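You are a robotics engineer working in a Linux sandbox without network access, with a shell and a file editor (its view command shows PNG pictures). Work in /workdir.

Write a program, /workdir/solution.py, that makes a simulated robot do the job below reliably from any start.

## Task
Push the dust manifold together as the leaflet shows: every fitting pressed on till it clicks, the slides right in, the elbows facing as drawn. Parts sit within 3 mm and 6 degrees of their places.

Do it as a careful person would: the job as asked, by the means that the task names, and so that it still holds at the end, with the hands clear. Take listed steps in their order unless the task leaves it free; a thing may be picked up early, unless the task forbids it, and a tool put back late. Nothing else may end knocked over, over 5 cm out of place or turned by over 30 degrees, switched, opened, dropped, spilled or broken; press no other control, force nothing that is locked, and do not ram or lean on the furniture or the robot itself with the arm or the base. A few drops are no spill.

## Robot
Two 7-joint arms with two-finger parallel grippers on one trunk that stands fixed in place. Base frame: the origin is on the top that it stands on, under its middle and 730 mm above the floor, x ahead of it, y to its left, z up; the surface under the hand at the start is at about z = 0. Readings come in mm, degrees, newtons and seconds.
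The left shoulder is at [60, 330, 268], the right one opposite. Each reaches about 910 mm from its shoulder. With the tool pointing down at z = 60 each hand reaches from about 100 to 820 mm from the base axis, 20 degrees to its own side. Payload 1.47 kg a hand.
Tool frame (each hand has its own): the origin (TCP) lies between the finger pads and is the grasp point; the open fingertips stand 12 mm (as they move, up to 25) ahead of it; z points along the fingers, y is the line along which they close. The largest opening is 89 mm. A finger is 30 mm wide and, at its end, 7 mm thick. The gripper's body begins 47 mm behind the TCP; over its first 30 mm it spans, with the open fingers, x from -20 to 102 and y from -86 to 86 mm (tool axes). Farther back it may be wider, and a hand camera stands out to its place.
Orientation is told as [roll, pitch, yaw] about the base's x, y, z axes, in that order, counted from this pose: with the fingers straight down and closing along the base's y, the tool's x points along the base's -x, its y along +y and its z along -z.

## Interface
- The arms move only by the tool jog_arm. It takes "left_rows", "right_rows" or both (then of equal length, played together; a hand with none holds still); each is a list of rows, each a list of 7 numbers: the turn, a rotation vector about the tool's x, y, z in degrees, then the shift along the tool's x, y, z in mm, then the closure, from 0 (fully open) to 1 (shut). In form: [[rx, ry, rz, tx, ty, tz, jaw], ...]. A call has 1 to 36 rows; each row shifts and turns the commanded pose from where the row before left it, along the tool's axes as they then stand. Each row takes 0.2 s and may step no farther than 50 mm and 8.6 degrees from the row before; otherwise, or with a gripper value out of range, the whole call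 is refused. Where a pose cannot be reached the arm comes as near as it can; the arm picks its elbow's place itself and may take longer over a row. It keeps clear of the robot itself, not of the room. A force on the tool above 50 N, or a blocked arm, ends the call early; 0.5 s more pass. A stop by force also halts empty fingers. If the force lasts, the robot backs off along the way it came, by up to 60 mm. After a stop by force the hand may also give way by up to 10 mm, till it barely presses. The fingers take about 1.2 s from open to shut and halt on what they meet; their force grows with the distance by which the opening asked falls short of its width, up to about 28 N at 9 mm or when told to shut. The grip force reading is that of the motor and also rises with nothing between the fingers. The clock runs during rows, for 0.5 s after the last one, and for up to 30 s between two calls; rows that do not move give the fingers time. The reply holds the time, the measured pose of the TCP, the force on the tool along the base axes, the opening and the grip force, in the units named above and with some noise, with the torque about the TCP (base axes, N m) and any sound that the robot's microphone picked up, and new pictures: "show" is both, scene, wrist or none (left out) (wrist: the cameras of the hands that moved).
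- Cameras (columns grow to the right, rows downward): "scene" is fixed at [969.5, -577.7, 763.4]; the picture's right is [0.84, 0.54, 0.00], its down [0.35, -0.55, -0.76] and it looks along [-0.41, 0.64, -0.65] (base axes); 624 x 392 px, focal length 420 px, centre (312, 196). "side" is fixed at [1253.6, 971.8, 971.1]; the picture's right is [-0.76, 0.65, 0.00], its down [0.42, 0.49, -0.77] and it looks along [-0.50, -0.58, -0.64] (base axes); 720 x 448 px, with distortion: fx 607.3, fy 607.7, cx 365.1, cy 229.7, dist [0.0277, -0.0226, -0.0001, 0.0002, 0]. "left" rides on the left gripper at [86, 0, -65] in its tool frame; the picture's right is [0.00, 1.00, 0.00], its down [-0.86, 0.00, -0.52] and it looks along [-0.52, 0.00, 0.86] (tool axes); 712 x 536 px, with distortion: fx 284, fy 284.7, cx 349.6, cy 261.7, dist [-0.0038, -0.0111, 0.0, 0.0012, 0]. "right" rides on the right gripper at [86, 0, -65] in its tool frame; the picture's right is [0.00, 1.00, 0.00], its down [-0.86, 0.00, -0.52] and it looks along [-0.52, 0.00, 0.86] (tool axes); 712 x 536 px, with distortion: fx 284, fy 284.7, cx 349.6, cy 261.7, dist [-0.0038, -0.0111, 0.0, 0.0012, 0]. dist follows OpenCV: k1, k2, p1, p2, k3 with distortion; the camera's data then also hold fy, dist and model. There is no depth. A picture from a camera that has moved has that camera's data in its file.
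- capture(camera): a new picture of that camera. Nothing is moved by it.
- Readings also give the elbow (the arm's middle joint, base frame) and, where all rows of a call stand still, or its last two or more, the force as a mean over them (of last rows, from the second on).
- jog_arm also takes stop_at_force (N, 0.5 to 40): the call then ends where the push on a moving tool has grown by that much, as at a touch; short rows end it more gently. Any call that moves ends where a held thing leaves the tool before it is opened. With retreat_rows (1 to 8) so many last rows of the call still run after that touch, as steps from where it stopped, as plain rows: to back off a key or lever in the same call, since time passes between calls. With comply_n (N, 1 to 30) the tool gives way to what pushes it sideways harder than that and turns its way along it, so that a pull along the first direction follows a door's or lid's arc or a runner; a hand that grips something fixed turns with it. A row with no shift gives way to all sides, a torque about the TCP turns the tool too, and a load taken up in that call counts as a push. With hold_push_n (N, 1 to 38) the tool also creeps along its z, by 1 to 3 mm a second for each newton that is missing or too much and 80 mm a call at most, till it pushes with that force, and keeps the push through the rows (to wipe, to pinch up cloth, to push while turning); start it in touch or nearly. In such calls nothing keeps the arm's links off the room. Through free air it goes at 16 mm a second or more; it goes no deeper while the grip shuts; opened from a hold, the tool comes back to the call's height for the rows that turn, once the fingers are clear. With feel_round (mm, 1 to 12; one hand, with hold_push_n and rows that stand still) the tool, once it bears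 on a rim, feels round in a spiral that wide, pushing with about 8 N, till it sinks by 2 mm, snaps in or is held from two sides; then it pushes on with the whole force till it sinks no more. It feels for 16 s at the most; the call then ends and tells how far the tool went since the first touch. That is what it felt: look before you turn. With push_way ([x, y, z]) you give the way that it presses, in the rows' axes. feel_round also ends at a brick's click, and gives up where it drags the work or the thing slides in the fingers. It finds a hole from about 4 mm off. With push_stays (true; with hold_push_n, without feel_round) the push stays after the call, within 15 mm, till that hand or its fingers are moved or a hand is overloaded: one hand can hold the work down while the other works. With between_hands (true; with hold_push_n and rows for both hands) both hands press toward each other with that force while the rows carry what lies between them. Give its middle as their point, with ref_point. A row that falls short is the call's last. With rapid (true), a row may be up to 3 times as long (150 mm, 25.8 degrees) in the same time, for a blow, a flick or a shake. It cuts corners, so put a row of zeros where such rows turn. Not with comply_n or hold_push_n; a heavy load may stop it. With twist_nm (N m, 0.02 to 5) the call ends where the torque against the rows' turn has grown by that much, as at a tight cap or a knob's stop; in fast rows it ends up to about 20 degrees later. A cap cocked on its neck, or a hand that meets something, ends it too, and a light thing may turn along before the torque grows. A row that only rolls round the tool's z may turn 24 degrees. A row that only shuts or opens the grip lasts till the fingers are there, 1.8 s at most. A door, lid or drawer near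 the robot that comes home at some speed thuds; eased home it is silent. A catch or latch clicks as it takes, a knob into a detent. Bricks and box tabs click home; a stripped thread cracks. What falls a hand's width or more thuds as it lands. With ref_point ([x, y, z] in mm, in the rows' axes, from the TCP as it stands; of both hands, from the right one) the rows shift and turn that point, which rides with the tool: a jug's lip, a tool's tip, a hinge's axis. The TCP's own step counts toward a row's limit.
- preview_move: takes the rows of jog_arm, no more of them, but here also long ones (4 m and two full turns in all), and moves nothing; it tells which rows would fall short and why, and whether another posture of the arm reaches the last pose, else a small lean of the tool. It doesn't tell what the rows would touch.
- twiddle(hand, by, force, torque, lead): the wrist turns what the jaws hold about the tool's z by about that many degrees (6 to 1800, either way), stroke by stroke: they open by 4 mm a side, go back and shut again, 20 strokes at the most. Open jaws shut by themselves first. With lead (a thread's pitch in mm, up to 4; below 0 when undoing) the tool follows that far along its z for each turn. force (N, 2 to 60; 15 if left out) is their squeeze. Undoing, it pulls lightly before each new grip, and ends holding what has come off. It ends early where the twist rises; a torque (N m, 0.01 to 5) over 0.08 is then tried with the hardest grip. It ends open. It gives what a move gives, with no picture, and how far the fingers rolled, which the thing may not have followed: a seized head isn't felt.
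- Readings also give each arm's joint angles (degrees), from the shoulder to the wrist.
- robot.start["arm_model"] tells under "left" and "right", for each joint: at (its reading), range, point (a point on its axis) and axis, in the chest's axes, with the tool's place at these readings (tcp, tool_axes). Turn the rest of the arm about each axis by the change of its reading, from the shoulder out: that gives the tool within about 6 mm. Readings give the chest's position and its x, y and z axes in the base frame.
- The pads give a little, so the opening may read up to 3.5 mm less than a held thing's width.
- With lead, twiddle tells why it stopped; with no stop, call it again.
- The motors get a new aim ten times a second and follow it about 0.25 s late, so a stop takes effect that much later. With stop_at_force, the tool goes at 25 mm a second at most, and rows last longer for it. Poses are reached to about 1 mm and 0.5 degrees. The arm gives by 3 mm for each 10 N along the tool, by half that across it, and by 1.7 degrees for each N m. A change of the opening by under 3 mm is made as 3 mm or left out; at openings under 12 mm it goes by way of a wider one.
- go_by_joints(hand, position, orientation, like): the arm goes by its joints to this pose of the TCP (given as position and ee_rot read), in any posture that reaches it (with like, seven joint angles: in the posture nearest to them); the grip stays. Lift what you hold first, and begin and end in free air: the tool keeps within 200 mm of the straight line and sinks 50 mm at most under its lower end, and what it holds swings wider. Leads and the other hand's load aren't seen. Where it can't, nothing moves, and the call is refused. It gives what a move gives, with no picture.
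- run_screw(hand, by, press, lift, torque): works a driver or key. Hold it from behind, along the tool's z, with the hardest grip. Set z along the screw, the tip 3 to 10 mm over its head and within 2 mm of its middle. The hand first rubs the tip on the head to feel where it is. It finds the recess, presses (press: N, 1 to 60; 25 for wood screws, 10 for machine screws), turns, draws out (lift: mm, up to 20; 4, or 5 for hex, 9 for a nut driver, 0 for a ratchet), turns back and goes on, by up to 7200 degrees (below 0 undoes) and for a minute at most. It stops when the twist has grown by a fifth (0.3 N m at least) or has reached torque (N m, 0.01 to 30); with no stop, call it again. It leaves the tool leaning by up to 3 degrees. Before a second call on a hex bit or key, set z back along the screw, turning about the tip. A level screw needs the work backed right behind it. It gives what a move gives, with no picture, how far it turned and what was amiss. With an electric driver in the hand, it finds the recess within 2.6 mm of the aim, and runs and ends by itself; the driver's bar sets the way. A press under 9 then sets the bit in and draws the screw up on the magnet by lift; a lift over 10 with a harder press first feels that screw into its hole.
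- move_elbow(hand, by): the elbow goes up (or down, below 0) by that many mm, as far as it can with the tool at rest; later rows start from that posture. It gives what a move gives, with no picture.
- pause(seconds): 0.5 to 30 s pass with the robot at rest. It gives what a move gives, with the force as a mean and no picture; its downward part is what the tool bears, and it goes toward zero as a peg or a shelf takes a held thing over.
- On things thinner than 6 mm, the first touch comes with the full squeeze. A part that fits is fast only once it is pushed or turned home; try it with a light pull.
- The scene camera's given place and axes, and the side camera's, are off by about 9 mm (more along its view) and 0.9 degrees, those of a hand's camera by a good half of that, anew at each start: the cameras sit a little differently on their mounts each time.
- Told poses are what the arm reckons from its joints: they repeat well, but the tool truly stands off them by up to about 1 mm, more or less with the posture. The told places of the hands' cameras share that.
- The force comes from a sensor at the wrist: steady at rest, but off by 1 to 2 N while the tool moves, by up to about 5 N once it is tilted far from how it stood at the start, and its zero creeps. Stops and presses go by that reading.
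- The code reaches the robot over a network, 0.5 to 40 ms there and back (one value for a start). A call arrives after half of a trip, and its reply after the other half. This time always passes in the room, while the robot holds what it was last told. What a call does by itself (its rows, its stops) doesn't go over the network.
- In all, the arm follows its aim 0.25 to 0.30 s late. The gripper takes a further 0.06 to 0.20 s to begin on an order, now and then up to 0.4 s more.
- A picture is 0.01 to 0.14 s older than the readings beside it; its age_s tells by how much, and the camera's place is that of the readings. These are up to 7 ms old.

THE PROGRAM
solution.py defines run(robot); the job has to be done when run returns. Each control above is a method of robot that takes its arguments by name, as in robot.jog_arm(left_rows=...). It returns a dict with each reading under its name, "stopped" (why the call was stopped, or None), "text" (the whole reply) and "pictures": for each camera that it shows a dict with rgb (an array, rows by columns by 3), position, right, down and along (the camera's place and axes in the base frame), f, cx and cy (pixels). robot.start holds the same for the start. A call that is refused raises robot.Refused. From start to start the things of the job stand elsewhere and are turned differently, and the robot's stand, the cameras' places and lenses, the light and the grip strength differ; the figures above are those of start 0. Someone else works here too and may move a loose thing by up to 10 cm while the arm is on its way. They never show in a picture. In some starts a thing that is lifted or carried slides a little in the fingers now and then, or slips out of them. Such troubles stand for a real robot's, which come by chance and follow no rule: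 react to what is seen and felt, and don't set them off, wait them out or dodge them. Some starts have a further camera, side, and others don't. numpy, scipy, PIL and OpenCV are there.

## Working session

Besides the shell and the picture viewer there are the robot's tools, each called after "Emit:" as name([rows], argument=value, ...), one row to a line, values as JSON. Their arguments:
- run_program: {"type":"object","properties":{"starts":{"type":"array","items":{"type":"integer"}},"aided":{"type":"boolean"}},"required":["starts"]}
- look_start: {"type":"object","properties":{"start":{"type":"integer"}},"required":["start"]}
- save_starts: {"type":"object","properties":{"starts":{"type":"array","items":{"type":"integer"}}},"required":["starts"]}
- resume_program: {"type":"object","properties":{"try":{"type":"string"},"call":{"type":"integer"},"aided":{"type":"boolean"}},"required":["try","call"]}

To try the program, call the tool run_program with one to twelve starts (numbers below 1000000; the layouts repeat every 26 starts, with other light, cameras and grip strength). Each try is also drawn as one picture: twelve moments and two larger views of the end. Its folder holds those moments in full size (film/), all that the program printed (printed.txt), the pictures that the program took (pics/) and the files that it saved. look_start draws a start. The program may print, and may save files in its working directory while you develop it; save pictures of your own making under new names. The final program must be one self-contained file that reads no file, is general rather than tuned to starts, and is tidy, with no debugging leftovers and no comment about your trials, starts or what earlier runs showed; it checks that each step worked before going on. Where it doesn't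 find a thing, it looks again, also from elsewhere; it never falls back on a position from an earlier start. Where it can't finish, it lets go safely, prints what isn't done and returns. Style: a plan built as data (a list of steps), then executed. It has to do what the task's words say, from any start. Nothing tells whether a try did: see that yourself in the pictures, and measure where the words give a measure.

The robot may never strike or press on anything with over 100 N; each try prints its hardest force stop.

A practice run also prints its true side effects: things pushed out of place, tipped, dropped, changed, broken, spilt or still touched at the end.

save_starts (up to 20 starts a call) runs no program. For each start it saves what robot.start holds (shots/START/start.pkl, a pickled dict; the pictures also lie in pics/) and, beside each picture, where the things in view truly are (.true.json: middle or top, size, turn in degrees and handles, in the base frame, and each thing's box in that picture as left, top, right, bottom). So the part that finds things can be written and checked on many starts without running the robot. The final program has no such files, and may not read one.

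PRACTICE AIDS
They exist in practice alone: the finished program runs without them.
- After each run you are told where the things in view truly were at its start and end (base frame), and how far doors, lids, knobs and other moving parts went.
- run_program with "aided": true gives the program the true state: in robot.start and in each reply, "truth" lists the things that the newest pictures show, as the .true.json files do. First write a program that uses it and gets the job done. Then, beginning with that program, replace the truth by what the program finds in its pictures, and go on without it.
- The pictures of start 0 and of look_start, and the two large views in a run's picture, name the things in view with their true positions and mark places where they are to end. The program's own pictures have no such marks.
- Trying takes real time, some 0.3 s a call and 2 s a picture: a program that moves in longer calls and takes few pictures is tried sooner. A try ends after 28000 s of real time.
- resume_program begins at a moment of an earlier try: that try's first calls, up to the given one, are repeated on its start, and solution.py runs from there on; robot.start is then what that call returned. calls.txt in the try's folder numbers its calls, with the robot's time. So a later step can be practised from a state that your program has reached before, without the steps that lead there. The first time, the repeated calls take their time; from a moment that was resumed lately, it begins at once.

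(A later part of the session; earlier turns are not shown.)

```bash
cd /workdir && cat src/d_body.py src/e_arm.py
```

```text
# ---------------------------------------------------------------- the robot's body

WIDEST = 89.0
NO_BALLS = np.zeros((0, 4))
TOOL_DOWN = np.diag([-1.0, 1.0, -1.0])
HAND_CAMERA = pose((86, 0, -65), np.array([[0, 1, 0], [-.8549, 0, -.5189], [-.5189, 0, .8549]]).T)


def balls_at(centres, radius):
    """Balls are rows of x, y, z and radius."""
    centres = np.asarray(centres, float)
    return np.concatenate([centres, np.broadcast_to(radius, centres.shape[:-1])[..., None]], -1)


def balls_in(low, high, radius):
    """Balls that fill a box and bulge a little over its faces."""
    inset = .8 * radius
    grid = [np.linspace(a + inset, b - inset, 1 + int(np.ceil((b - a - 2 * inset) / (2 * radius))))
            for a, b in zip(low, high)]
    return balls_at(list(product(*grid)), radius)


def carry_balls(frame, balls):
    return balls_at(carry(frame, balls[:, :3]), balls[:, 3])


def gap_between(these, those):
    """The least gap between two sets of balls; the first may be a stack of sets."""
    apart = cdist(these[..., :3].reshape(-1, 3), those[:, :3]) - those[:, 3]
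    return (apart.min(1).reshape(these.shape[:-1]) - these[..., 3]).min(-1)


def cut_by_balls(points, eye, balls):
    """Whether one of the balls lies between each of the points and the eye."""
    offsets, lengths = balls[:, :3] - eye, np.linalg.norm(points - eye, axis=1)
    along = unit(points - eye) @ offsets.T
    return np.any((np.sum(offsets ** 2, axis=1) - along ** 2 < balls[:, 3] ** 2) & (along > 0) & (along < lengths[:, None]), axis=1)


def fingertip(opening):
    """How far the fingertips stand ahead of the TCP."""
    return np.sqrt(55 ** 2 - (opening / 2 - 9) ** 2) - 30


PAD = np.vstack([balls_in((-15, 0, -12), (15, 7, 0), 2.2), balls_in((-15, 0, -40), (15, 7, -12), 4.38),
                 balls_in((-9, 7, -48), (9, 15, -10), 5)])
PALM = np.vstack([balls_in((-24, -53, -80), (24, 53, -48), 11), balls_in((-35, -53, -160), (35, 53, -80), 24),
                  balls_at(between((30, 0, -126), (84, 0, -90), 14), 12),
                  balls_at([(94, 0, -83), (-46, 0, -92), (-46, 0, -111), (0, 0, -175)], [25, 21, 21, 52])])


@cache
def gripper_balls(opening):
    """The gripper in the tool's frame."""
    root = np.array([0, opening / 2, fingertip(opening)])
    hinge, knuckle = root + (0, 10, -47), root + (0, 38, -79)
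    links = np.vstack([between(hinge, knuckle, 8), [knuckle], between(knuckle, (0, 35, -91), 14),
                       between(hinge, (0, 20, -76), 14) + 6 * X, between(hinge, (0, 20, -76), 14) - 6 * X])
    finger = np.vstack([PAD + [*root, 0], balls_at(links, 10)])
    return np.vstack([finger, finger * [1, -1, 1, 1], PALM])


def rough_gripper_balls(opening):
    """A few large balls that hold the gripper."""
    side, tip = opening / 2, fingertip(opening)
    half = np.array([(0, side + 5, tip - 11, 20), (0, side + 8, tip - 38, 22), (0, side + 30, tip - 75, 25),
                     (0, 28, -72, 37), (0, 25, -120, 48)])
    middle = [(94, 0, -83, 26), (60, 0, -108, 22), (-42, 0, -101, 30), (0, 0, -170, 55)]
    return np.vstack([half, half * [1, -1, 1, 1], middle])


def mast_balls():
    """The camera mast that stands between the arms."""
    return np.vstack([balls_at([(-10, 0, 20), (0, 0, 65), (-50, 0, 75), (-95, 0, 75)], 54),
                      balls_at(between((-20, 0, 100), (-190, 0, 900), 30), 36)])


class Linkage:
    """One arm's kinematics. Postures are stacks of seven joint angles."""
    COUNTS, GIRTHS, HOUSINGS = [5, 1, 2, 7, 2, 3], [55, 66, 60, 52, 50, 50], [52, 66, 66, 68, 68, 52, 52, 52, 52]

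    def __init__(self, model, chest):
        self.rest, self.limits = np.array(model["at"]), np.array(model["range"]).T + [[4], [-4]]
        self.points, self.axes = carry(chest, model["point"]), unit(model["axis"]) @ chest[:3, :3].T
        self.tool = chest @ pose(model["tcp"], Rotation.from_matrix(np.transpose(model["tool_axes"])).as_matrix())
        self.twists = np.zeros((7, 4, 4))
        self.twists[:, :3, :3] = np.cross(np.eye(3), self.axes[:, None])
        self.twists[:, :3, 3] = np.cross(self.points, self.axes)
        self.limits[1, 3] = 147
        self.bounds = self.limits.copy()
        self.shoulder = self.points[0]
        self.column = balls_at(between(self.shoulder * [1, 1, 0], self.shoulder, 30), 58)
        low, high = (-140, -45, -80, 15, -170, -60, 0), (140, 100, 80, 145, 170, 170, 0)
        self.samples = np.random.default_rng(0).uniform(low, high, (40000, 7))
        self.sample_tools = self.forward(self.samples)[0]
        self.finder = cKDTree(self.bearing(self.sample_tools))

    @staticmethod
    def bearing(tools):
        return np.hstack([tools[:, :3, 3] - 247 * tools[:, :3, 2], 200 * tools[:, :3, 2]])

    def forward(self, postures):
        """The tool's pose, and a point and the axis of each joint."""
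        angles = np.radians(postures - self.rest)[..., None, None]
        turns = np.eye(4) + np.sin(angles) * self.twists + (1 - np.cos(angles)) * (self.twists @ self.twists)
        for i in range(1, 7):
            turns[..., i, :, :] = turns[..., i - 1, :, :] @ turns[..., i, :, :]
        points = (turns[..., :3, :3] @ self.points[..., None])[..., 0] + turns[..., :3, 3]
        return turns[..., 6, :, :] @ self.tool, points, (turns[..., :3, :3] @ self.axes[..., None])[..., 0]

    def solve(self, targets, postures, rounds=14):
        """The postures near the given ones that put the tool at the targets, and which of them get there."""
        postures = np.clip(postures, *self.bounds)
        for _ in range(rounds):
            tools, points, axes = self.forward(postures)
            miss = np.hstack([(targets[..., :3, 3] - tools[:, :3, 3]) / 5,
                              rotvec_of(targets[..., :3, :3] @ np.swapaxes(tools[:, :3, :3], 1, 2))])
            rates = np.dstack([np.cross(axes, tools[:, None, :3, 3] - points) * np.radians(1 / 5), axes])
            rates[:, 0] *= (self.bounds[0, 0] < postures[:, :1]) & (postures[:, :1] < self.bounds[1, 0])
            step = (rates @ np.linalg.solve(np.swapaxes(rates, 1, 2) @ rates + 1e-3 * np.eye(6), miss[..., None]))[..., 0]
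            postures = np.clip(postures + step / np.maximum(1, abs(step).max(1, keepdims=True) / 25), *self.bounds)
        return postures, np.linalg.norm(miss, axis=1) < .1

    def guesses(self, targets, count):
        """For each target, so many sampled postures that come near it."""
        nearest = self.finder.query(self.bearing(targets), count)[1]
        roll = np.swapaxes(self.sample_tools[nearest, :3, :3], -1, -2) @ targets[:, None, :3, :3]
        postures = self.samples[nearest]
        postures[..., 6] = azimuth_of(roll[..., 0]) * np.sign(self.axes[6] @ self.tool[:3, 2])
        return postures

    def strain(self, postures):
        """Grows with a twisted, stretched or nearly singular posture, and near the ends of the joints."""
        slack = np.minimum(postures - self.limits[0], self.limits[1] - postures)
        return (np.maximum(15 - slack, 0).sum(-1) / 8 + abs(postures[..., 2]) / 60 + abs(postures[..., 4]) / 120
                + np.maximum(30 - abs(postures[..., 5]), 0) / 10 + np.maximum(-20 - postures[..., 1], 0) / 10
                + np.maximum(55 - postures[..., 3], 0) / 12)

    def balls(self, postures):
        """The tool's pose, and the moving links as balls."""
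        tools, points, axes = self.forward(postures)
        shoulder, upper, elbow, wrist, flange = (points[..., i, :] for i in (1, 2, 3, 5, 6))
        forearm = wrist + .75 * np.sum((elbow - wrist) * axes[..., 4, :], -1, keepdims=True) * axes[..., 4, :]
        chain = np.stack([shoulder, upper, elbow, forearm, wrist, flange - 97 * tools[..., :3, 2], flange], -2)
        links = [balls_at(chain[..., i, :] * (1 - part) + chain[..., i + 1, :] * part, self.GIRTHS[i])
                 for i, count in enumerate(self.COUNTS) for part in np.arange(count) / count]
        inward = -81 * np.sign(self.shoulder[1]) * axes[..., 1, :]
        housings = [shoulder + inward + part * (upper - shoulder) for part in (0, .2, .4)]
        housings += [joint + aside * axes[..., i, :] for i, joint in ((3, elbow), (5, wrist), (5, .7 * wrist + .3 * forearm))
                     for aside in (-45, 45)]
        return tools, np.stack([*map(balls_at, housings, self.HOUSINGS), *links], -2)


class Obstacles:
    """Everything below a floor, and a cloud of points on the things that stand above it."""

    def __init__(self, things, floor=0.0):
        points = np.vstack([floor * Z] + [carry(thing.pose, thing.shape.cloud) for thing in things])
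        self.floor, self.tree = floor, cKDTree(points[points[:, 2] >= floor], balanced_tree=False, compact_nodes=False)

    def gap(self, balls, enough=30.0):
        """The least gap to a set of balls, or to each of a stack of sets, as far as it is under enough."""
        radii = balls.reshape(-1, *balls.shape[-2:])[0, :, 3]
        gaps = np.minimum(balls[..., 2] - radii - self.floor, enough)
        for group in (radii <= 5, (radii > 5) & (radii <= 26), radii > 26):
            if group.any():
                apart = self.tree.query(balls[..., group, :3], distance_upper_bound=radii[group].max() + enough)[0]
                gaps[..., group] = np.minimum(gaps[..., group], apart - radii[group])
        return gaps.min(-1)


@dataclass
class Room:
    """What the cameras don't make out but has to be reckoned with: the wall behind the bench, and other work that may
    stand along it beyond the ends of this job. The frame's x runs along the bench and its y toward the wall."""
    frame: np.ndarray = field(default_factory=pose)
    wall: float = np.inf
    ends: tuple = (-np.inf, np.inf)

    def gap(self, balls):
        x, y, z = np.moveaxis(carry(inverse(self.frame), balls[..., :3]), -1, 0)
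        beside = np.max([np.minimum(x - self.ends[0], self.ends[1] - x), 300 - y, z - 300], 0)
        return (np.minimum(self.wall - y, beside) - balls[..., 3]).min(-1)


# ---------------------------------------------------------------- moving the arms

class Halt(Exception):
    """What was under way cannot go on as planned."""


class Rig:
    """The robot, its latest readings and what it has to keep clear of."""

    def __init__(self, robot):
        self.robot, self.reading, self.clicks = robot, robot.start, 0
        self.obstacles, self.room = Obstacles([]), Room()
        self.arms = [Arm(self, "left"), Arm(self, "right")]

    @property
    def leaning(self):
        return "leant on" in self.reading["text"]

    def look(self, camera):
        picture = self.robot.capture(camera=camera.name)["pictures"][camera.name]
        return View(picture, camera, np.vstack([mast_balls()] + [arm.outline() for arm in self.arms]))

    def call(self, control, **arguments):
        try:
            self.reading = getattr(self.robot, control)(**arguments)
        except self.robot.Refused as refusal:
            raise Halt(f"{control} was refused: {refusal}") from None
        self.clicks += any(sound in str(self.reading.get("heard")) for sound in ("snap", "click"))
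        return self.reading["stopped"]


class Arm:
    """One arm. Its load is what it carries, as balls in the tool's frame; its claim is room that it is about to need."""
    MARGIN, ROOMY, RAISED = 22.0, 55.0, (-10, 0, 42)

    def __init__(self, rig, side):
        self.rig, self.side = rig, side
        chest = pose(rig.reading["chest position"], np.transpose(rig.reading["chest axes"]))
        self.linkage = Linkage(rig.reading["arm_model"][side], chest)
        self.aim, self.jaw = self.tool, 0.0
        self.load, self.claim = NO_BALLS, NO_BALLS
        self.camera = Camera(side)
        self.parked = False

    def read(self, name):
        return np.array(self.rig.reading[f"{self.side}_{name}"], float)

    @property
    def tool(self):
        return pose(self.read("position"), Rotation.from_euler("xyz", self.read("ee_rot"), True).as_matrix() @ TOOL_DOWN)

    @property
    def posture(self):
        return self.read("joint angles")

    @property
    def opening(self):
        return float(np.clip(self.read("opening"), 0, WIDEST))

    @property
    def force(self):
        return self.read("wrist_force")

    @property
    def other(self):
        return next(arm for arm in self.rig.arms if arm is not self)

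    def hand_balls(self):
        return np.vstack([rough_gripper_balls(self.opening), self.load])

    def moving_balls(self, postures):
        tools, links = self.linkage.balls(postures)
        return np.concatenate([links, carry_balls(tools, self.hand_balls())], -2)

    def balls(self, posture=None):
        return np.vstack([self.linkage.column, self.moving_balls(self.posture if posture is None else posture), self.claim])

    def outline(self):
        """The arm as it stands, in balls fine enough to tell what it hides."""
        links = self.linkage.balls(self.posture)[1]
        return np.vstack([self.linkage.column, links, carry_balls(self.tool, gripper_balls(self.opening))])

    def clearance(self, postures, hand, others=None, touching=False):
        """The least gap in each posture between the arm, with these balls as its hand, and everything else.

        With touching, the hand need only keep clear of the robot.
        """
        tools, links = self.linkage.balls(postures)
        hand = carry_balls(tools, hand)
        moving = np.concatenate([links, hand], 1)
        fixed = np.vstack([mast_balls(), self.other.linkage.column if others is None else others])
        apart = np.linalg.norm(hand[:, :, None, :3] - links[:, None, 9:17, :3], axis=-1)
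        return np.min([4 * self.rig.obstacles.gap(links[:, 1:3]), self.rig.obstacles.gap((links if touching else moving)[:, 3:]),
                       self.rig.room.gap(moving[:, 3:]), gap_between(moving, fixed),
                       gap_between(np.concatenate([links[:, -5:], hand], 1), self.linkage.column),
                       (apart - hand[:, :, None, 3] - links[:, None, 9:17, 3]).min((1, 2))], 0)

    def postures_for(self, targets, hand, others=None, least=4.0, tries=6, touching=False):
        """For each target the least strained clear posture and its cost, which is infinite if there is none."""
        guesses = self.linkage.guesses(targets, tries)
        guesses[:, 0, :6] = self.posture[:6]
        postures, reached = self.linkage.solve(np.repeat(targets, tries, 0), guesses.reshape(-1, 7))
        costs = np.full(len(postures), np.inf)
        if reached.any():
            gaps = self.clearance(postures[reached], hand, others, touching)
            costs[reached] = np.where(gaps < least, np.inf, self.linkage.strain(postures[reached]) - gaps / 30 + 1)
        costs = (costs + self.travel(postures, self.posture) / 250).reshape(-1, tries)
        best = np.arange(len(targets)), costs.argmin(1)
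        return postures.reshape(-1, tries, 7)[best], costs[best]

    @staticmethod
    def travel(a, b):
        return np.linalg.norm((a - b) * [1, 1, .8, .8, .5, .5, .3], axis=-1)

    def way_to(self, goal):
        """A short chain of postures from here to the goal whose straight joins are all clear."""
        start, hand, others = self.posture, self.hand_balls(), self.other.balls()
        ends = np.stack([start, goal])
        end_gaps = self.clearance(ends, hand, others)

        def clear(postures):
            wanted = (end_gaps - 2 + .8 * self.travel(postures[:, None], ends)).min(1)
            return self.clearance(postures, hand, others) > np.minimum(wanted, self.MARGIN)

        def joined(a, b):
            steps = a + (b - a) * np.linspace(0, 1, 3 + int(self.travel(a, b) / 1.5))[1:-1, None]
            return clear(steps[::5]).all() and clear(steps).all()

        if joined(start, goal):
            return [goal]
        chance = np.random.default_rng(0)
        rises = np.array([40, 80, 130, 200])[:, None, None] * Z
        raised = self.linkage.solve(shifted(self.linkage.forward(ends)[0], rises).reshape(-1, 4, 4), np.tile(ends, (4, 1)))[0]
        upright = np.hstack([ends[:, :1], [self.RAISED] * 2, ends[:, 4:]])
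        raised = np.vstack([raised, (upright + ends) / 2, upright])
        for count, scatter in ((12, 0), (150, 12), (400, 30)):
            nodes = start + (goal - start) * np.clip(chance.uniform(-.3, 1.3, (count, 1)), 0, 1)
            nodes += (chance.normal(0, scatter, (count, 7)) - [0, scatter, 0, 0, 0, 0, 0]) * chance.uniform(.3, 1.3, (count, 1))
            nodes = np.clip(np.vstack([raised, (raised[::2] + raised[1::2]) / 2, nodes]), *self.linkage.bounds)
            nodes = np.vstack([ends, nodes[clear(nodes) & (nodes[:, 1] > -60)]])
            lengths, checked = self.travel(nodes[:, None], nodes) + 12, set()
            for _ in range(count + 30):
                before = dijkstra(lengths, indices=1, return_predecessors=True)[1]
                chain = [0]
                while before[chain[-1]] >= 0:
                    chain.append(before[chain[-1]])
                for a, b in zip(chain, chain[1:]):
                    if (a, b) not in checked and not joined(nodes[a], nodes[b]):
                        lengths[a, b] = lengths[b, a] = 0
                        break
                    checked.add((a, b))
                else:
                    if len(chain) > 1:
                        return list(nodes[chain[1:]])
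        raise Halt(f"the {self.side} arm finds no clear way")

    def hops(self, start, end):
        """A straight join cut into pieces over which the tool stays near its chord."""
        places = self.linkage.forward(np.linspace(start, end, 13))[0][:, :3, 3]
        bulge = np.linalg.norm(places - np.linspace(places[0], places[-1], 13), axis=1).max()
        if bulge < 130 and places[:, 2].min() > places[[0, -1], 2].min() - 30:
            return [end]
        return self.hops(start, (start + end) / 2) + self.hops((start + end) / 2, end)

    def go(self, target, posture=None):
        """Goes through free air to a pose of the tool."""
        if posture is None:
            (posture,), (cost,) = self.postures_for(target[None], self.hand_balls(), self.other.balls(), tries=16)
            if cost == np.inf:
                raise Halt(f"the {self.side} arm has no posture for its goal")
        if abs(posture - self.posture).max() < .3:
            return
        self.parked = False
        if self.other.parked:
            self.other.park(*np.linspace(self.posture, posture, 5)[1:])
        way = [self.posture] + self.way_to(posture)
        hops = [hop for start, end in zip(way, way[1:]) for hop in self.hops(start, end)]
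        for hop in hops:
            self.hop(target if hop is hops[-1] else self.linkage.forward(hop)[0], hop)

    def hop(self, tool, posture, splits=2):
        """One move by joints; where the robot refuses it, it is made in halves."""
        angles = Rotation.from_matrix(tool[:3, :3] @ TOOL_DOWN).as_euler("xyz", True)
        try:
            stopped = self.rig.call("go_by_joints", hand=self.side, position=tool[:3, 3].tolist(),
                                    orientation=angles.tolist(), like=posture.tolist())
        except Halt:
            if not splits:
                raise
            halfway = (self.posture + posture) / 2
            self.hop(self.linkage.forward(halfway)[0], halfway, splits - 1)
            return self.hop(tool, posture, splits - 1)
        self.aim = self.tool if stopped else tool
        if np.linalg.norm(self.tool[:3, 3] - tool[:3, 3]) > 8:
            raise Halt(f"the {self.side} arm fell short: {stopped}")

    def go_to_posture(self, posture):
        self.go(self.linkage.forward(posture)[0], posture)

    def confine(self):
        """Bounds the first joint to what the shoulder can swing through without meeting anything."""
        for end, sign in enumerate((-1, 1)):
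            postures = self.posture + sign * np.arange(180)[:, None] * np.eye(7)[0]
            gaps = self.rig.obstacles.gap(self.linkage.balls(postures)[1][:, :1])
            free = np.append(gaps > min(gaps[0] - .5, 4), False) & (abs(np.append(postures[:, 0], 0)) < 170)
            self.linkage.bounds[end, 0] = postures[max(free.argmin() - 1, 0), 0]

    def rests(self):
        """The raised postures that the arm can take, the nearest first; or else its posture."""
        swings = np.clip(self.posture[0] + sorted(range(-120, 121, 20), key=abs), *self.linkage.bounds[:, 0] + [2, -2])
        rests = np.array([(swung, *self.RAISED, 0, 100, self.posture[6]) for swung in dict.fromkeys(swings)])
        free = self.clearance(rests, self.hand_balls()) > self.MARGIN
        return rests[free] if free.any() else self.posture[None]

    def leeway(self, postures):
        """For each posture, how far the other arm can keep from this one when it is parked."""
        balls, gaps = self.moving_balls(postures), np.full(len(postures), -np.inf)
        for rest in self.other.moving_balls(self.other.rests()):
            if (tight := gaps < self.ROOMY).any():
                gaps[tight] = np.maximum(gaps[tight], gap_between(balls[tight], rest))
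        return gaps

    def park(self, *postures):
        """Raises the arm out of the way, clear of the other arm as it stands and in these postures."""
        needed = np.vstack([self.other.balls(posture) for posture in (self.other.posture, *postures)])
        rests = self.rests()
        gaps = np.minimum(gap_between(self.moving_balls(rests), needed), self.ROOMY)
        if self.parked and gap_between(self.moving_balls(self.posture), needed) > .7 * gaps.max():
            return
        for rest in rests[np.argsort(np.arange(len(rests)) / 2 - gaps)[:5]]:
            with suppress(Halt):
                self.go_to_posture(rest)
                self.parked = True
                return

    def jog(self, rows, **options):
        return self.rig.call("jog_arm", **{f"{self.side}_rows": [[*map(float, row), self.jaw] for row in rows]}, **options)

    def move(self, target, step=14.0, **options):
        """Goes straight to a pose of the tool; tells why it stopped early, if it did."""
        change = inverse(self.aim) @ target
        rotvec, shift = rotvec_of(change[:3, :3]), change[:3, 3]
        count = int(np.clip(np.ceil(max(np.linalg.norm(shift) / step, np.linalg.norm(rotvec) / 5)), 1, 36))
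        rows = [[*rotvec / count, *turn(-rotvec * i / count) @ shift / count] for i in range(count)]
        stopped = self.jog(rows, **options)
        self.aim = self.tool if stopped or "comply_n" in options else target
        return stopped

    def follow(self, tools, force, step=3.0):
        """Goes through poses of the tool, making up at each for the arm's sag and friction; tells whether it met the force."""
        return any(self.move(tool @ inverse(self.tool) @ self.aim, step=step, stop_at_force=force) or self.rig.leaning
                   for tool in tools)

    def retreat(self, target):
        """Goes straight to a pose, on through light touches, and stops only where it is held back again and again."""
        return any(not self.move(target, step=5, stop_at_force=8) for _ in range(3))

    def ease(self, way, goal, force, zero, step):
        """Pushes along a direction step by step, yielding sideways, up to a click, so much force or the goal pose."""
        for _ in range(60):
            load = self.force - zero
            against = -load @ way
            if self.rig.clicks or against > force or (goal - self.tool)[:3, 3] @ way < 0:
                break
            aside = load + against * way
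            onward = np.clip(.3 * (force + 3 - against - np.linalg.norm(aside)), .5, step)
            self.move(shifted(self.aim, np.clip(.3 * aside, -1.5, 1.5) + onward * way), step=1.7)
        self.move(self.tool)

    def feel_along(self, shift, force, step=1.5):
        """Shifts the tool slowly until it meets so much force; tells whether it did."""
        return bool(self.move(shifted(self.aim, shift), step=step, stop_at_force=force))

    def open_to(self, opening):
        jaw = 1 - float(np.clip(opening, 0, WIDEST)) / WIDEST
        if jaw != self.jaw:
            self.jaw = jaw
            self.jog([np.zeros(6)])

    def press(self, way, force, **options):
        """Pushes along a direction with the tool otherwise at rest."""
        stopped = self.jog(np.zeros((5, 6)), hold_push_n=force, push_way=(self.tool[:3, :3].T @ way).tolist(), **options)
        self.aim = self.tool
        return stopped

    def look(self):
        return self.rig.look(self.camera)

    def look_round(self):
        """Pictures all round from where the hand is, with only its wrist turning."""
        views = []
        for roll in sorted((-120, 0, 120), reverse=bool(self.posture[6] > 0)):
            with suppress(Halt):
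                self.go_to_posture(np.append(self.posture[:6], roll))
                views.append(self.look())
        return views

    def look_at(self, target, directions, distance):
        return self.look() if self.aim_at(target, directions, distance) else None

    def aim_at(self, target, directions, distance):
        """Points the camera at a point along one of the directions, the first if it can; tells whether it got there."""
        gaze = HAND_CAMERA[:3, :3] @ unit([0, -.3, 1])
        rolls = np.arange(0, 360, 30)[:, None]
        rotations = np.vstack([turn(rolls * unit(d)) @ swing(gaze, unit(d)) for d in directions])
        tools = pose(target - rotations @ (distance * gaze + HAND_CAMERA[:3, 3]), rotations)
        postures, costs = self.postures_for(tools, self.hand_balls(), self.other.balls(), least=self.MARGIN, tries=4)
        costs += np.arange(len(tools)) // len(rolls) * .4 + self.travel(postures, self.posture) / 120
        for i in np.argsort(costs)[:3]:
            if costs[i] < np.inf:
                with suppress(Halt):
                    self.go(tools[i], postures[i])
                    return True
        return False
```

```bash
cd /workdir && cat src/h_bench.py
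```

```text
def slanted(azimuth, *choices):
    """Directions of view that lean from straight down by so many degrees, toward an azimuth changed by so many."""
    return [level(azimuth + change) * np.tan(np.radians(lean)) - Z for lean, change in choices]


SURE, FAIRLY_SURE, DOUBTFUL, LOST = .42, .33, .27, .2
PLAIN, SHADED = .07, .12


class Bench:
    """What stands where, as far as the cameras have shown it."""

    def __init__(self, rig):
        self.rig = rig
        self.chamber, self.leaflet = Thing("chamber", chamber_shape()), Thing("leaflet", leaflet_shape())
        self.boards, self.pegs, self.last_seen = [], [], []
        self.parts = all_parts()

    @property
    def loose(self):
        return [part for part in self.parts.values() if part.pose is not None and not part.fitted]

    def things(self, but=None):
        return [thing for thing in [self.chamber, self.leaflet, *self.pegs, *self.loose] if thing is not but]

    def solids(self, but=None):
        return self.things(but) + self.boards + self.last_seen

    def obstacles(self, but=None):
        return Obstacles(self.solids(but))

    def seat_of(self, part, chamber=None):
        """Where a part is to go. A slide follows its gate; the others stand upright, however their mates lean."""
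        mate, seat = self.parts.get(part.mate), part.seat
        if mate:
            seat = (mate.sits if mate.fitted else inverse(self.chamber.pose) @ self.seat_of(mate)) @ seat
        return (chamber or self.chamber).pose @ (seat if part.kind == "slide" else pose(seat[:3, 3], part.seat[:3, :3]))

    def fix(self, part):
        """Makes a part a piece of the manifold."""
        part.sits = inverse(self.chamber.pose) @ part.pose
        if part.is_round:
            part.sits[:3, :3] = swing(Z, part.sits[:3, 2])
        self.chamber.shape = self.chamber.shape.joined(part.shape, part.sits)

    def balanced(self, views):
        views = [view for view in views if view]
        for view in views:
            view.balance([self.chamber, *self.boards])
        return views

    def nearest_arms(self, point):
        return sorted(self.rig.arms, key=lambda arm: np.linalg.norm(arm.linkage.shoulder - point))

    def calibrate(self, camera, views, offsets):
        """Finds the chamber anew in one camera's views and by it how that camera sits; tells how sure that is."""
        views, trials = [view for view in views if view.camera is camera], [(.36, np.eye(4), self.chamber.pose)]
        for offset in offsets:
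            camera.mount = pose(offset)
            fit = fits_of_large(self.chamber, yawed([np.eye(3)], 6), self.chamber.middle, 100, views, [])[0][1]
            refine([fit], views, (8, 6, 5, 4, 3, 3, 2, 2, 1.2, .8), also=[camera])
            trials.append((support(fit, views, slack=1), camera.mount, fit.pose))
            if trials[-1][0] > .5:
                break
        sureness, camera.mount, self.chamber.pose = max(trials, key=lambda trial: trial[0])
        return sureness

    def find_leaflet_and_boards(self, views):
        near, known = self.chamber.middle, [] if self.leaflet.pose is None else [self.leaflet.pose]
        upright_or_fallen = yawed([np.eye(3), turn(-110.5 * X)], 5)
        self.leaflet.pose = fits_of_large(self.leaflet, upright_or_fallen, near, 420, views, [self.chamber], known)[0][1].pose
        known, self.boards = [board.pose for board in self.boards], []
        for sureness, fit in fits_of_large(Thing("board", board_shape()), yawed([np.eye(3)], 6, 180), near, 560, views,
                                           [self.chamber, self.leaflet], known):
            if sureness > .25 and all(np.linalg.norm(fit.middle - board.middle) > 240 for board in self.boards):
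                self.boards = (self.boards + [fit])[:2]

    def find_large_things(self, views, scene):
        self.chamber.pose = from_scene = fits_of_large(self.chamber, yawed([np.eye(3)], 6), 450 * X, 560, [scene], [])[0][1].pose
        for camera in dict.fromkeys(view.camera for view in views):
            self.calibrate(camera, views, [np.zeros(3)])
        scene.camera.mount = inverse(scene.told) @ self.chamber.pose @ inverse(from_scene) @ scene.told
        self.find_leaflet_and_boards(self.balanced(views + [scene]))

    def room(self):
        """The boards lie along the bench, the leaflet stands toward the wall, and the robot stands clear of that wall."""
        ends = np.array([thing.middle * (X + Y) for thing in (*self.boards, self.chamber, self.leaflet)][:2])
        back = unit(np.cross(Z, ends[1] - ends[0]))
        back *= np.sign(back @ (self.leaflet.middle - ends[0]))
        frame = pose(ends.mean(0), np.transpose([np.cross(back, Z), back, Z]))
        columns = carry(inverse(frame), [arm.linkage.shoulder for arm in self.rig.arms])
        along = [*columns[:, 0], *(carry(inverse(frame), ends)[:, :1] + [-125, 125]).ravel()]
        return Room(frame, columns[:, 1].max() + 140, (min(along) - 100, max(along) + 100))

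    def mark_limits(self):
        self.rig.obstacles, self.rig.room = Obstacles([self.leaflet], floor=95), self.room()
        for arm in self.rig.arms:
            arm.confine()

    def first_look(self):
        """Finds the large things while the arms stay where they are, since nothing is known yet of what is near them."""
        for arm in self.rig.arms:
            if arm.tool[2, 3] < 345:
                arm.move(shifted(arm.aim, (350 - arm.tool[2, 3]) * Z), step=30)
        views = [view for arm in self.rig.arms for view in arm.look_round()]
        self.find_large_things(views, self.rig.look(Camera("scene")))
        self.mark_limits()
        return views

    def tour(self, turned=0):
        """Pictures of the chamber from both hands, and of each board and what lies round it from four sides."""
        views = []
        for arm in self.rig.arms:
            arm.other.park()
            for board in self.boards:
                if self.nearest_arms(board.middle)[0] is arm:
                    leans = (28, 0), (28, 25), (28, -25), (15, 0), (3, 0), (40, 180)
                    views += [arm.look_at(board.middle, slanted(azimuth_of(board.pose[:3, 0]) + turned + side, *leans), 330)
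                              for side in (0, 90, 180, 270)]
            ahead = azimuth_of(self.chamber.middle - arm.linkage.shoulder) + turned / 2
            for side in (-110, 0, 110):
                leans = (25, 0), (25, 40), (25, -40), (45, 0), (50, -side / 2), (55, -side)
                views.append(arm.look_at(self.chamber.middle, slanted(ahead + side, *leans), 210))
        return self.balanced(views)

    def take_stock(self, views):
        """Works out from the views how the hands' cameras sit and where everything is."""
        cameras = list(dict.fromkeys(view.camera for view in views))
        for camera in cameras:
            if self.calibrate(camera, views, np.vstack([np.zeros(3), 11 * spread(10)])) < .4:
                raise Halt(f"the {camera.name} camera cannot make out the chamber")
        refine([self.chamber], views, (2, 1.2, .8), also=cameras)
        self.find_leaflet_and_boards(self.balanced(views))
        self.mark_limits()
        self.find_parts(self.parts.values(), self.balanced(views), self.chamber.middle, 800)
        refine([self.chamber, *self.boards, *self.loose], views, (1, .7, .6), self.things(), also=cameras)
        pegs = [board.pose @ pose(rotation=turn(yaw * Z)) for board in self.boards for yaw in (0, 180)]
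        self.pegs = [fit for _, fit in best_fits(Thing("pegs", pegs_shape()), pegs, views, self.things(), (1.5, 1))[:1]]

    def floor_at(self, points):
        """The height of the surface under points, leaving out the boards."""
        return DECK * np.all(abs(carry(inverse(self.chamber.pose), points)[..., :2]) < (150, 90), axis=-1)

    def free_spots(self, part, rotation):
        """Level places on the bench or a board where a part, so turned, can be put, and how much room there is round each."""
        feet = np.vstack([np.zeros(3)] + [arm.linkage.shoulder * (X + Y) for arm in self.rig.arms])
        standing = np.vstack([feet] + [carry(thing.pose, thing.shape.hull) for thing in (self.chamber, *self.boards)])
        borders = ConvexHull(standing[:, :2]).equations
        spots = grid(np.arange(0, 900, 15), np.arange(-800, 800, 15))
        spots = spots[(spots[:, :2] @ borders[:, :2].T + borders[:, 2]).max(1) < -65]
        taken = np.vstack([carry(thing.pose, thing.shape.cloud[::5]) for thing in self.things(but=part)])
        room = np.minimum(cKDTree(taken[:, :2]).query(spots[:, :2])[0], cdist(spots, feet).min(1) - 110)
        reach = np.linalg.norm((part.shape.hull - part.shape.middle) @ rotation[:2].T, axis=1).max()
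        for board in self.boards:
            beyond = (abs(carry(inverse(board.pose), spots)[:, :2]) - board.shape.high[:2]).max(1)
            spots[beyond < 0, 2], room[abs(beyond) < reach + 4] = board.shape.high[2], 0
        return spots[room > reach + 18], room[room > reach + 18] - reach

    def best_fit(self, part, poses, views, others):
        """The best supported fit of a part, from these poses, that doesn't reach into what it lies on."""
        fits = [(sureness, fit) for sureness, fit in best_fits(part, poses, views, others, CLOSING_IN)
                if carry(fit.pose, part.shape.hull)[:, 2].min() > self.floor_at(fit.middle) - 4]
        return fits[0] if fits else (0.0, replace(part, pose=poses[0]))

    def fit_at(self, part, seed, views, others):
        """The best fit of a part whose own colour shows at the seed."""
        poses = resting(part.shape, stances(part), (seed * (X + Y) + self.floor_at(seed) * Z)[None])
        poses = shifted(poses, (seed - carry(poses, part.shape.painted(part.colour).mean(0))) * (X + Y))
        steps = np.arange(-20, 21, 5)
        poses, scores = scan(part.shape, poses, grid(steps, steps, (0, 9)), views[:4], 3.5)
        poses = poses[distinct(part.shape, poses, scores, 40, 4)]
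        poses, scores = scan(part.shape, poses, grid(*[(-3, -1.5, 0, 1.5, 3)] * 3), views, 2.5)
        sureness, fit = self.best_fit(part, poses[distinct(part.shape, poses, scores, 6, 6)], views, others)
        return self.best_fit(part, look_alikes(fit), views, others) if sureness > .2 else (sureness, fit)

    def find_parts(self, parts, views, centre, reach, others=None):
        """Looks for parts in the views, within reach of a point. Each gets its leads, and the best of them as its pose."""
        missing, steps = list(parts), np.arange(-reach, reach + 1, 5)
        others = others or [thing for thing in self.things() if thing not in missing]
        points = grid(steps, steps, (10, 18, 26, 34, 44, 56)) + centre * (X + Y)
        points[:, 2] += self.floor_at(points)
        points = points[votes(points, views)[[list(PAINTS).index(part.colour) for part in missing]].max(0) > .1]
        points = points[Obstacles(others).tree.query(points, distance_upper_bound=9)[0] > 9]
        evidence, fits = dict(zip(PAINTS, votes(points, views, [self.chamber, self.leaflet]))), []

        def accept(least):
            for sureness, fit, part in sorted(fits, key=lambda entry: -entry[0]):
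                if sureness > least and part in missing and not any(overlaps(fit, other) for other in others):
                    part.pose = fit.pose
                    missing.remove(part), others.append(part)
                    apart = part.shape.tree.query(carry(inverse(part.pose), points), distance_upper_bound=12)[0]
                    evidence[part.colour][apart < 12] = 0

        for colour in dict.fromkeys(part.colour for part in parts):
            for _ in range(30):
                rivals = [part for part in missing if part.colour == colour]
                if not rivals or evidence[colour].max(initial=0) < .25:
                    break
                seed = points[evidence[colour].argmax()]
                evidence[colour][np.linalg.norm((points - seed)[:, :2], axis=1) < 24] = 0
                best_views = views_of(seed, views, [self.chamber, self.leaflet], 6)
                fits += [(*self.fit_at(part, seed, best_views, others), part) for part in rivals if best_views]
                accept(.42)
        accept(.27)
        for sureness, fit, part in sorted(fits, key=lambda entry: -entry[0]):
            known = [lead.middle for lead in part.leads] + ([] if part in missing else [part.middle])
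            if sureness > .2 and all(np.linalg.norm(fit.middle - place) > 60 for place in known):
                part.leads.append(fit)
        return [part for part in parts if part not in missing]

    def fit_near(self, part, views, others):
        """The best fit of a part that may have shifted and tipped a little from its pose."""
        tips = Rotation.from_rotvec(np.vstack([np.zeros(3)] + [angle * spread(angle ** 2 // 4) for angle in (8, 16, 24, 32)]), True)
        poses = pose(part.middle, tips.as_matrix()) @ pose(-part.middle) @ part.pose
        poses, scores = scan(part.shape, poses, grid(*[np.arange(-12, 13, 3)] * 3), views, 2.2)
        poses = [part.pose, *poses[distinct(part.shape, poses, scores, 5, 3)]]
        return best_fits(replace(part, stiffness=FREE), poses, views, others, CLOSING_IN)[0]

    def manifold_in(self, views, part):
        """The manifold as the first view has it; the other views are shifted to agree, so that the arms' errors cancel out."""
        others = [self.leaflet, part]

        def fits_from(start):
            manifold = replace(self.chamber, stiffness=STEADY)
            return [best_fits(manifold, [start], [view], others, (5, 4, *CLOSING_IN), 700)[0] for view in views]

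        def best(fits):
            return max(fits, key=lambda pair: pair[0])

        fits = fits_from(self.chamber.pose)
        if best(fits)[0] < FAIRLY_SURE:
            far = fits_from(fits_of_large(self.chamber, yawed([np.eye(3)], 6), self.chamber.middle, 160, views, others)[0][1].pose)
            fits = far if best(far)[0] > max(best(fits)[0] + .08, FAIRLY_SURE) else fits
        sureness, clearest = best(fits)
        if sureness < LOST:
            raise Halt("the chamber cannot be made out")
        if sureness > FAIRLY_SURE:
            self.chamber.pose = pose(clearest.pose[:3, 3] * (X + Y), turn(azimuth_of(clearest.pose[:3, 0]) * Z))
        for view, (_, fit) in zip(views, fits):
            view.told = fits[0][1].pose @ inverse(fit.pose) @ view.told
        return fits[0][1]

    def look_closely(self, point, azimuths, lean=35):
        """Pictures of a point from near by, toward each azimuth, by whichever arm gets there."""
        leans = [(lean, 0), (lean, 25), (lean, -25), (lean - 12, 0), (lean, 55), (lean, -55), (12, 0)]
        self.rig.obstacles, views = self.obstacles(), []
        for arm in self.nearest_arms(point):
            arm.other.park()
            for azimuth in azimuths[len(views):]:
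                views += self.balanced([arm.look_at(point, slanted(azimuth, *leans), 195)
                                        or arm.look_at(point, slanted(azimuth, *leans, (50, 110), (50, -110)), 300)])
            if views:
                break
        return views

    def confirm(self, part):
        """Takes a close look where a part is thought to be; if it is there, corrects its pose and gives the pictures."""
        ahead = azimuth_of(part.middle - self.nearest_arms(part.middle)[0].linkage.shoulder)
        views = self.look_closely(part.middle, [ahead - 55, ahead + 55])
        sureness, fit = self.best_fit(part, look_alikes(part), views, self.things(part)) if views else (0.0, part)
        if sureness < SURE and views:
            views += self.look_closely(part.middle, [ahead + 180])
            guesses, found = [fit.pose, self.fit_near(part, views, self.things(part))[1].pose], replace(part, leads=[])
            if self.find_parts([found], views, part.middle, 150, self.things(part)):
                guesses += look_alikes(found)
            sureness, fit = self.best_fit(part, guesses, views, self.things(part))
        rivals = [other for other in self.loose if other is not part and overlaps(fit, other)]
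        if sureness < FAIRLY_SURE or any(support(rival, views, self.things(part), .7) > sureness for rival in rivals):
            return None
        if overlaps(fit, self.leaflet) or overlaps(fit, self.chamber) and np.linalg.norm((self.seat_of(part) - fit.pose)[:3, 3]) > 20:
            return None
        part.pose = fit.pose
        self.follow_neighbours(part, views)
        return views

    def follow_neighbours(self, part, views):
        """Corrects the poses of the loose parts round one, which may have been nudged or moved."""
        astray = []
        for other in self.loose:
            if other is not part and np.linalg.norm(other.middle - part.middle) < 140:
                seen = views_of(other.middle, views, [self.chamber, self.leaflet], 3)
                if len(seen) > 1:
                    sureness, fit = self.best_fit(other, [other.pose], seen, self.things(other))
                    if sureness > FAIRLY_SURE:
                        other.pose = fit.pose
                    else:
                        astray.append(other)
        if astray:
            self.find_parts(astray, views, part.middle, 220)

    def find_slot(self, gate, views):
        """Turns a gate's pose so that its slot is on the right side; tells whether the slot could be made out."""
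        quarters, others = pose(rotation=turn(np.arange(0, 360, 90)[:, None] * Z)), self.things(gate)
        sides, best = gate.pose @ quarters, [(0.0, 0.0)] * 4
        unvisited = abs(sides[:, 2, 1]) < .7
        while True:
            for view in views:
                sureness, fit = best_fits(replace(gate, stiffness=NEAR), [gate.pose], [view], others, CLOSING_IN, 700)[0]
                if sureness > FAIRLY_SURE:
                    best = list(map(max, best, [slot_shade(replace(gate, pose=side), view, others) for side in fit.pose @ quarters]))
            heights, shades = np.transpose(best)
            slotted, plain = (heights > 5) & (shades > SHADED), (heights > 8.5) & (shades < PLAIN)
            unvisited &= ~plain
            if not unvisited.any() and not slotted.any():
                slotted = ~plain
            if slotted.sum() == 1:
                gate.pose = sides[slotted.argmax()]
                return True
            if not unvisited.any():
                return False
            side = np.argmax(unvisited * (1 + shades))
            views, unvisited[side] = self.look_closely(gate.middle, [azimuth_of(sides[side, :3, 1])], 52), False

    def locate(self, part):
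        """Gives close pictures of a part; where it isn't as thought, follows other leads and then searches the bench anew."""
        if part.pose is not None:
            self.last_seen.append(replace(part))
        for search in range(3):
            if search:
                self.rig.obstacles, part.leads = Obstacles(self.things() + self.last_seen, floor=60), []
                self.find_parts([part], self.tour(turned=45 * search), self.chamber.middle, 800)
            for _ in range(4):
                if part.pose is not None and (views := self.confirm(part)):
                    self.last_seen = [ghost for ghost in self.last_seen if ghost.name != part.name]
                    return views
                part.pose = part.leads.pop(0).pose if part.leads else None
        raise Halt(f"the {part.name} is nowhere to be seen")
```

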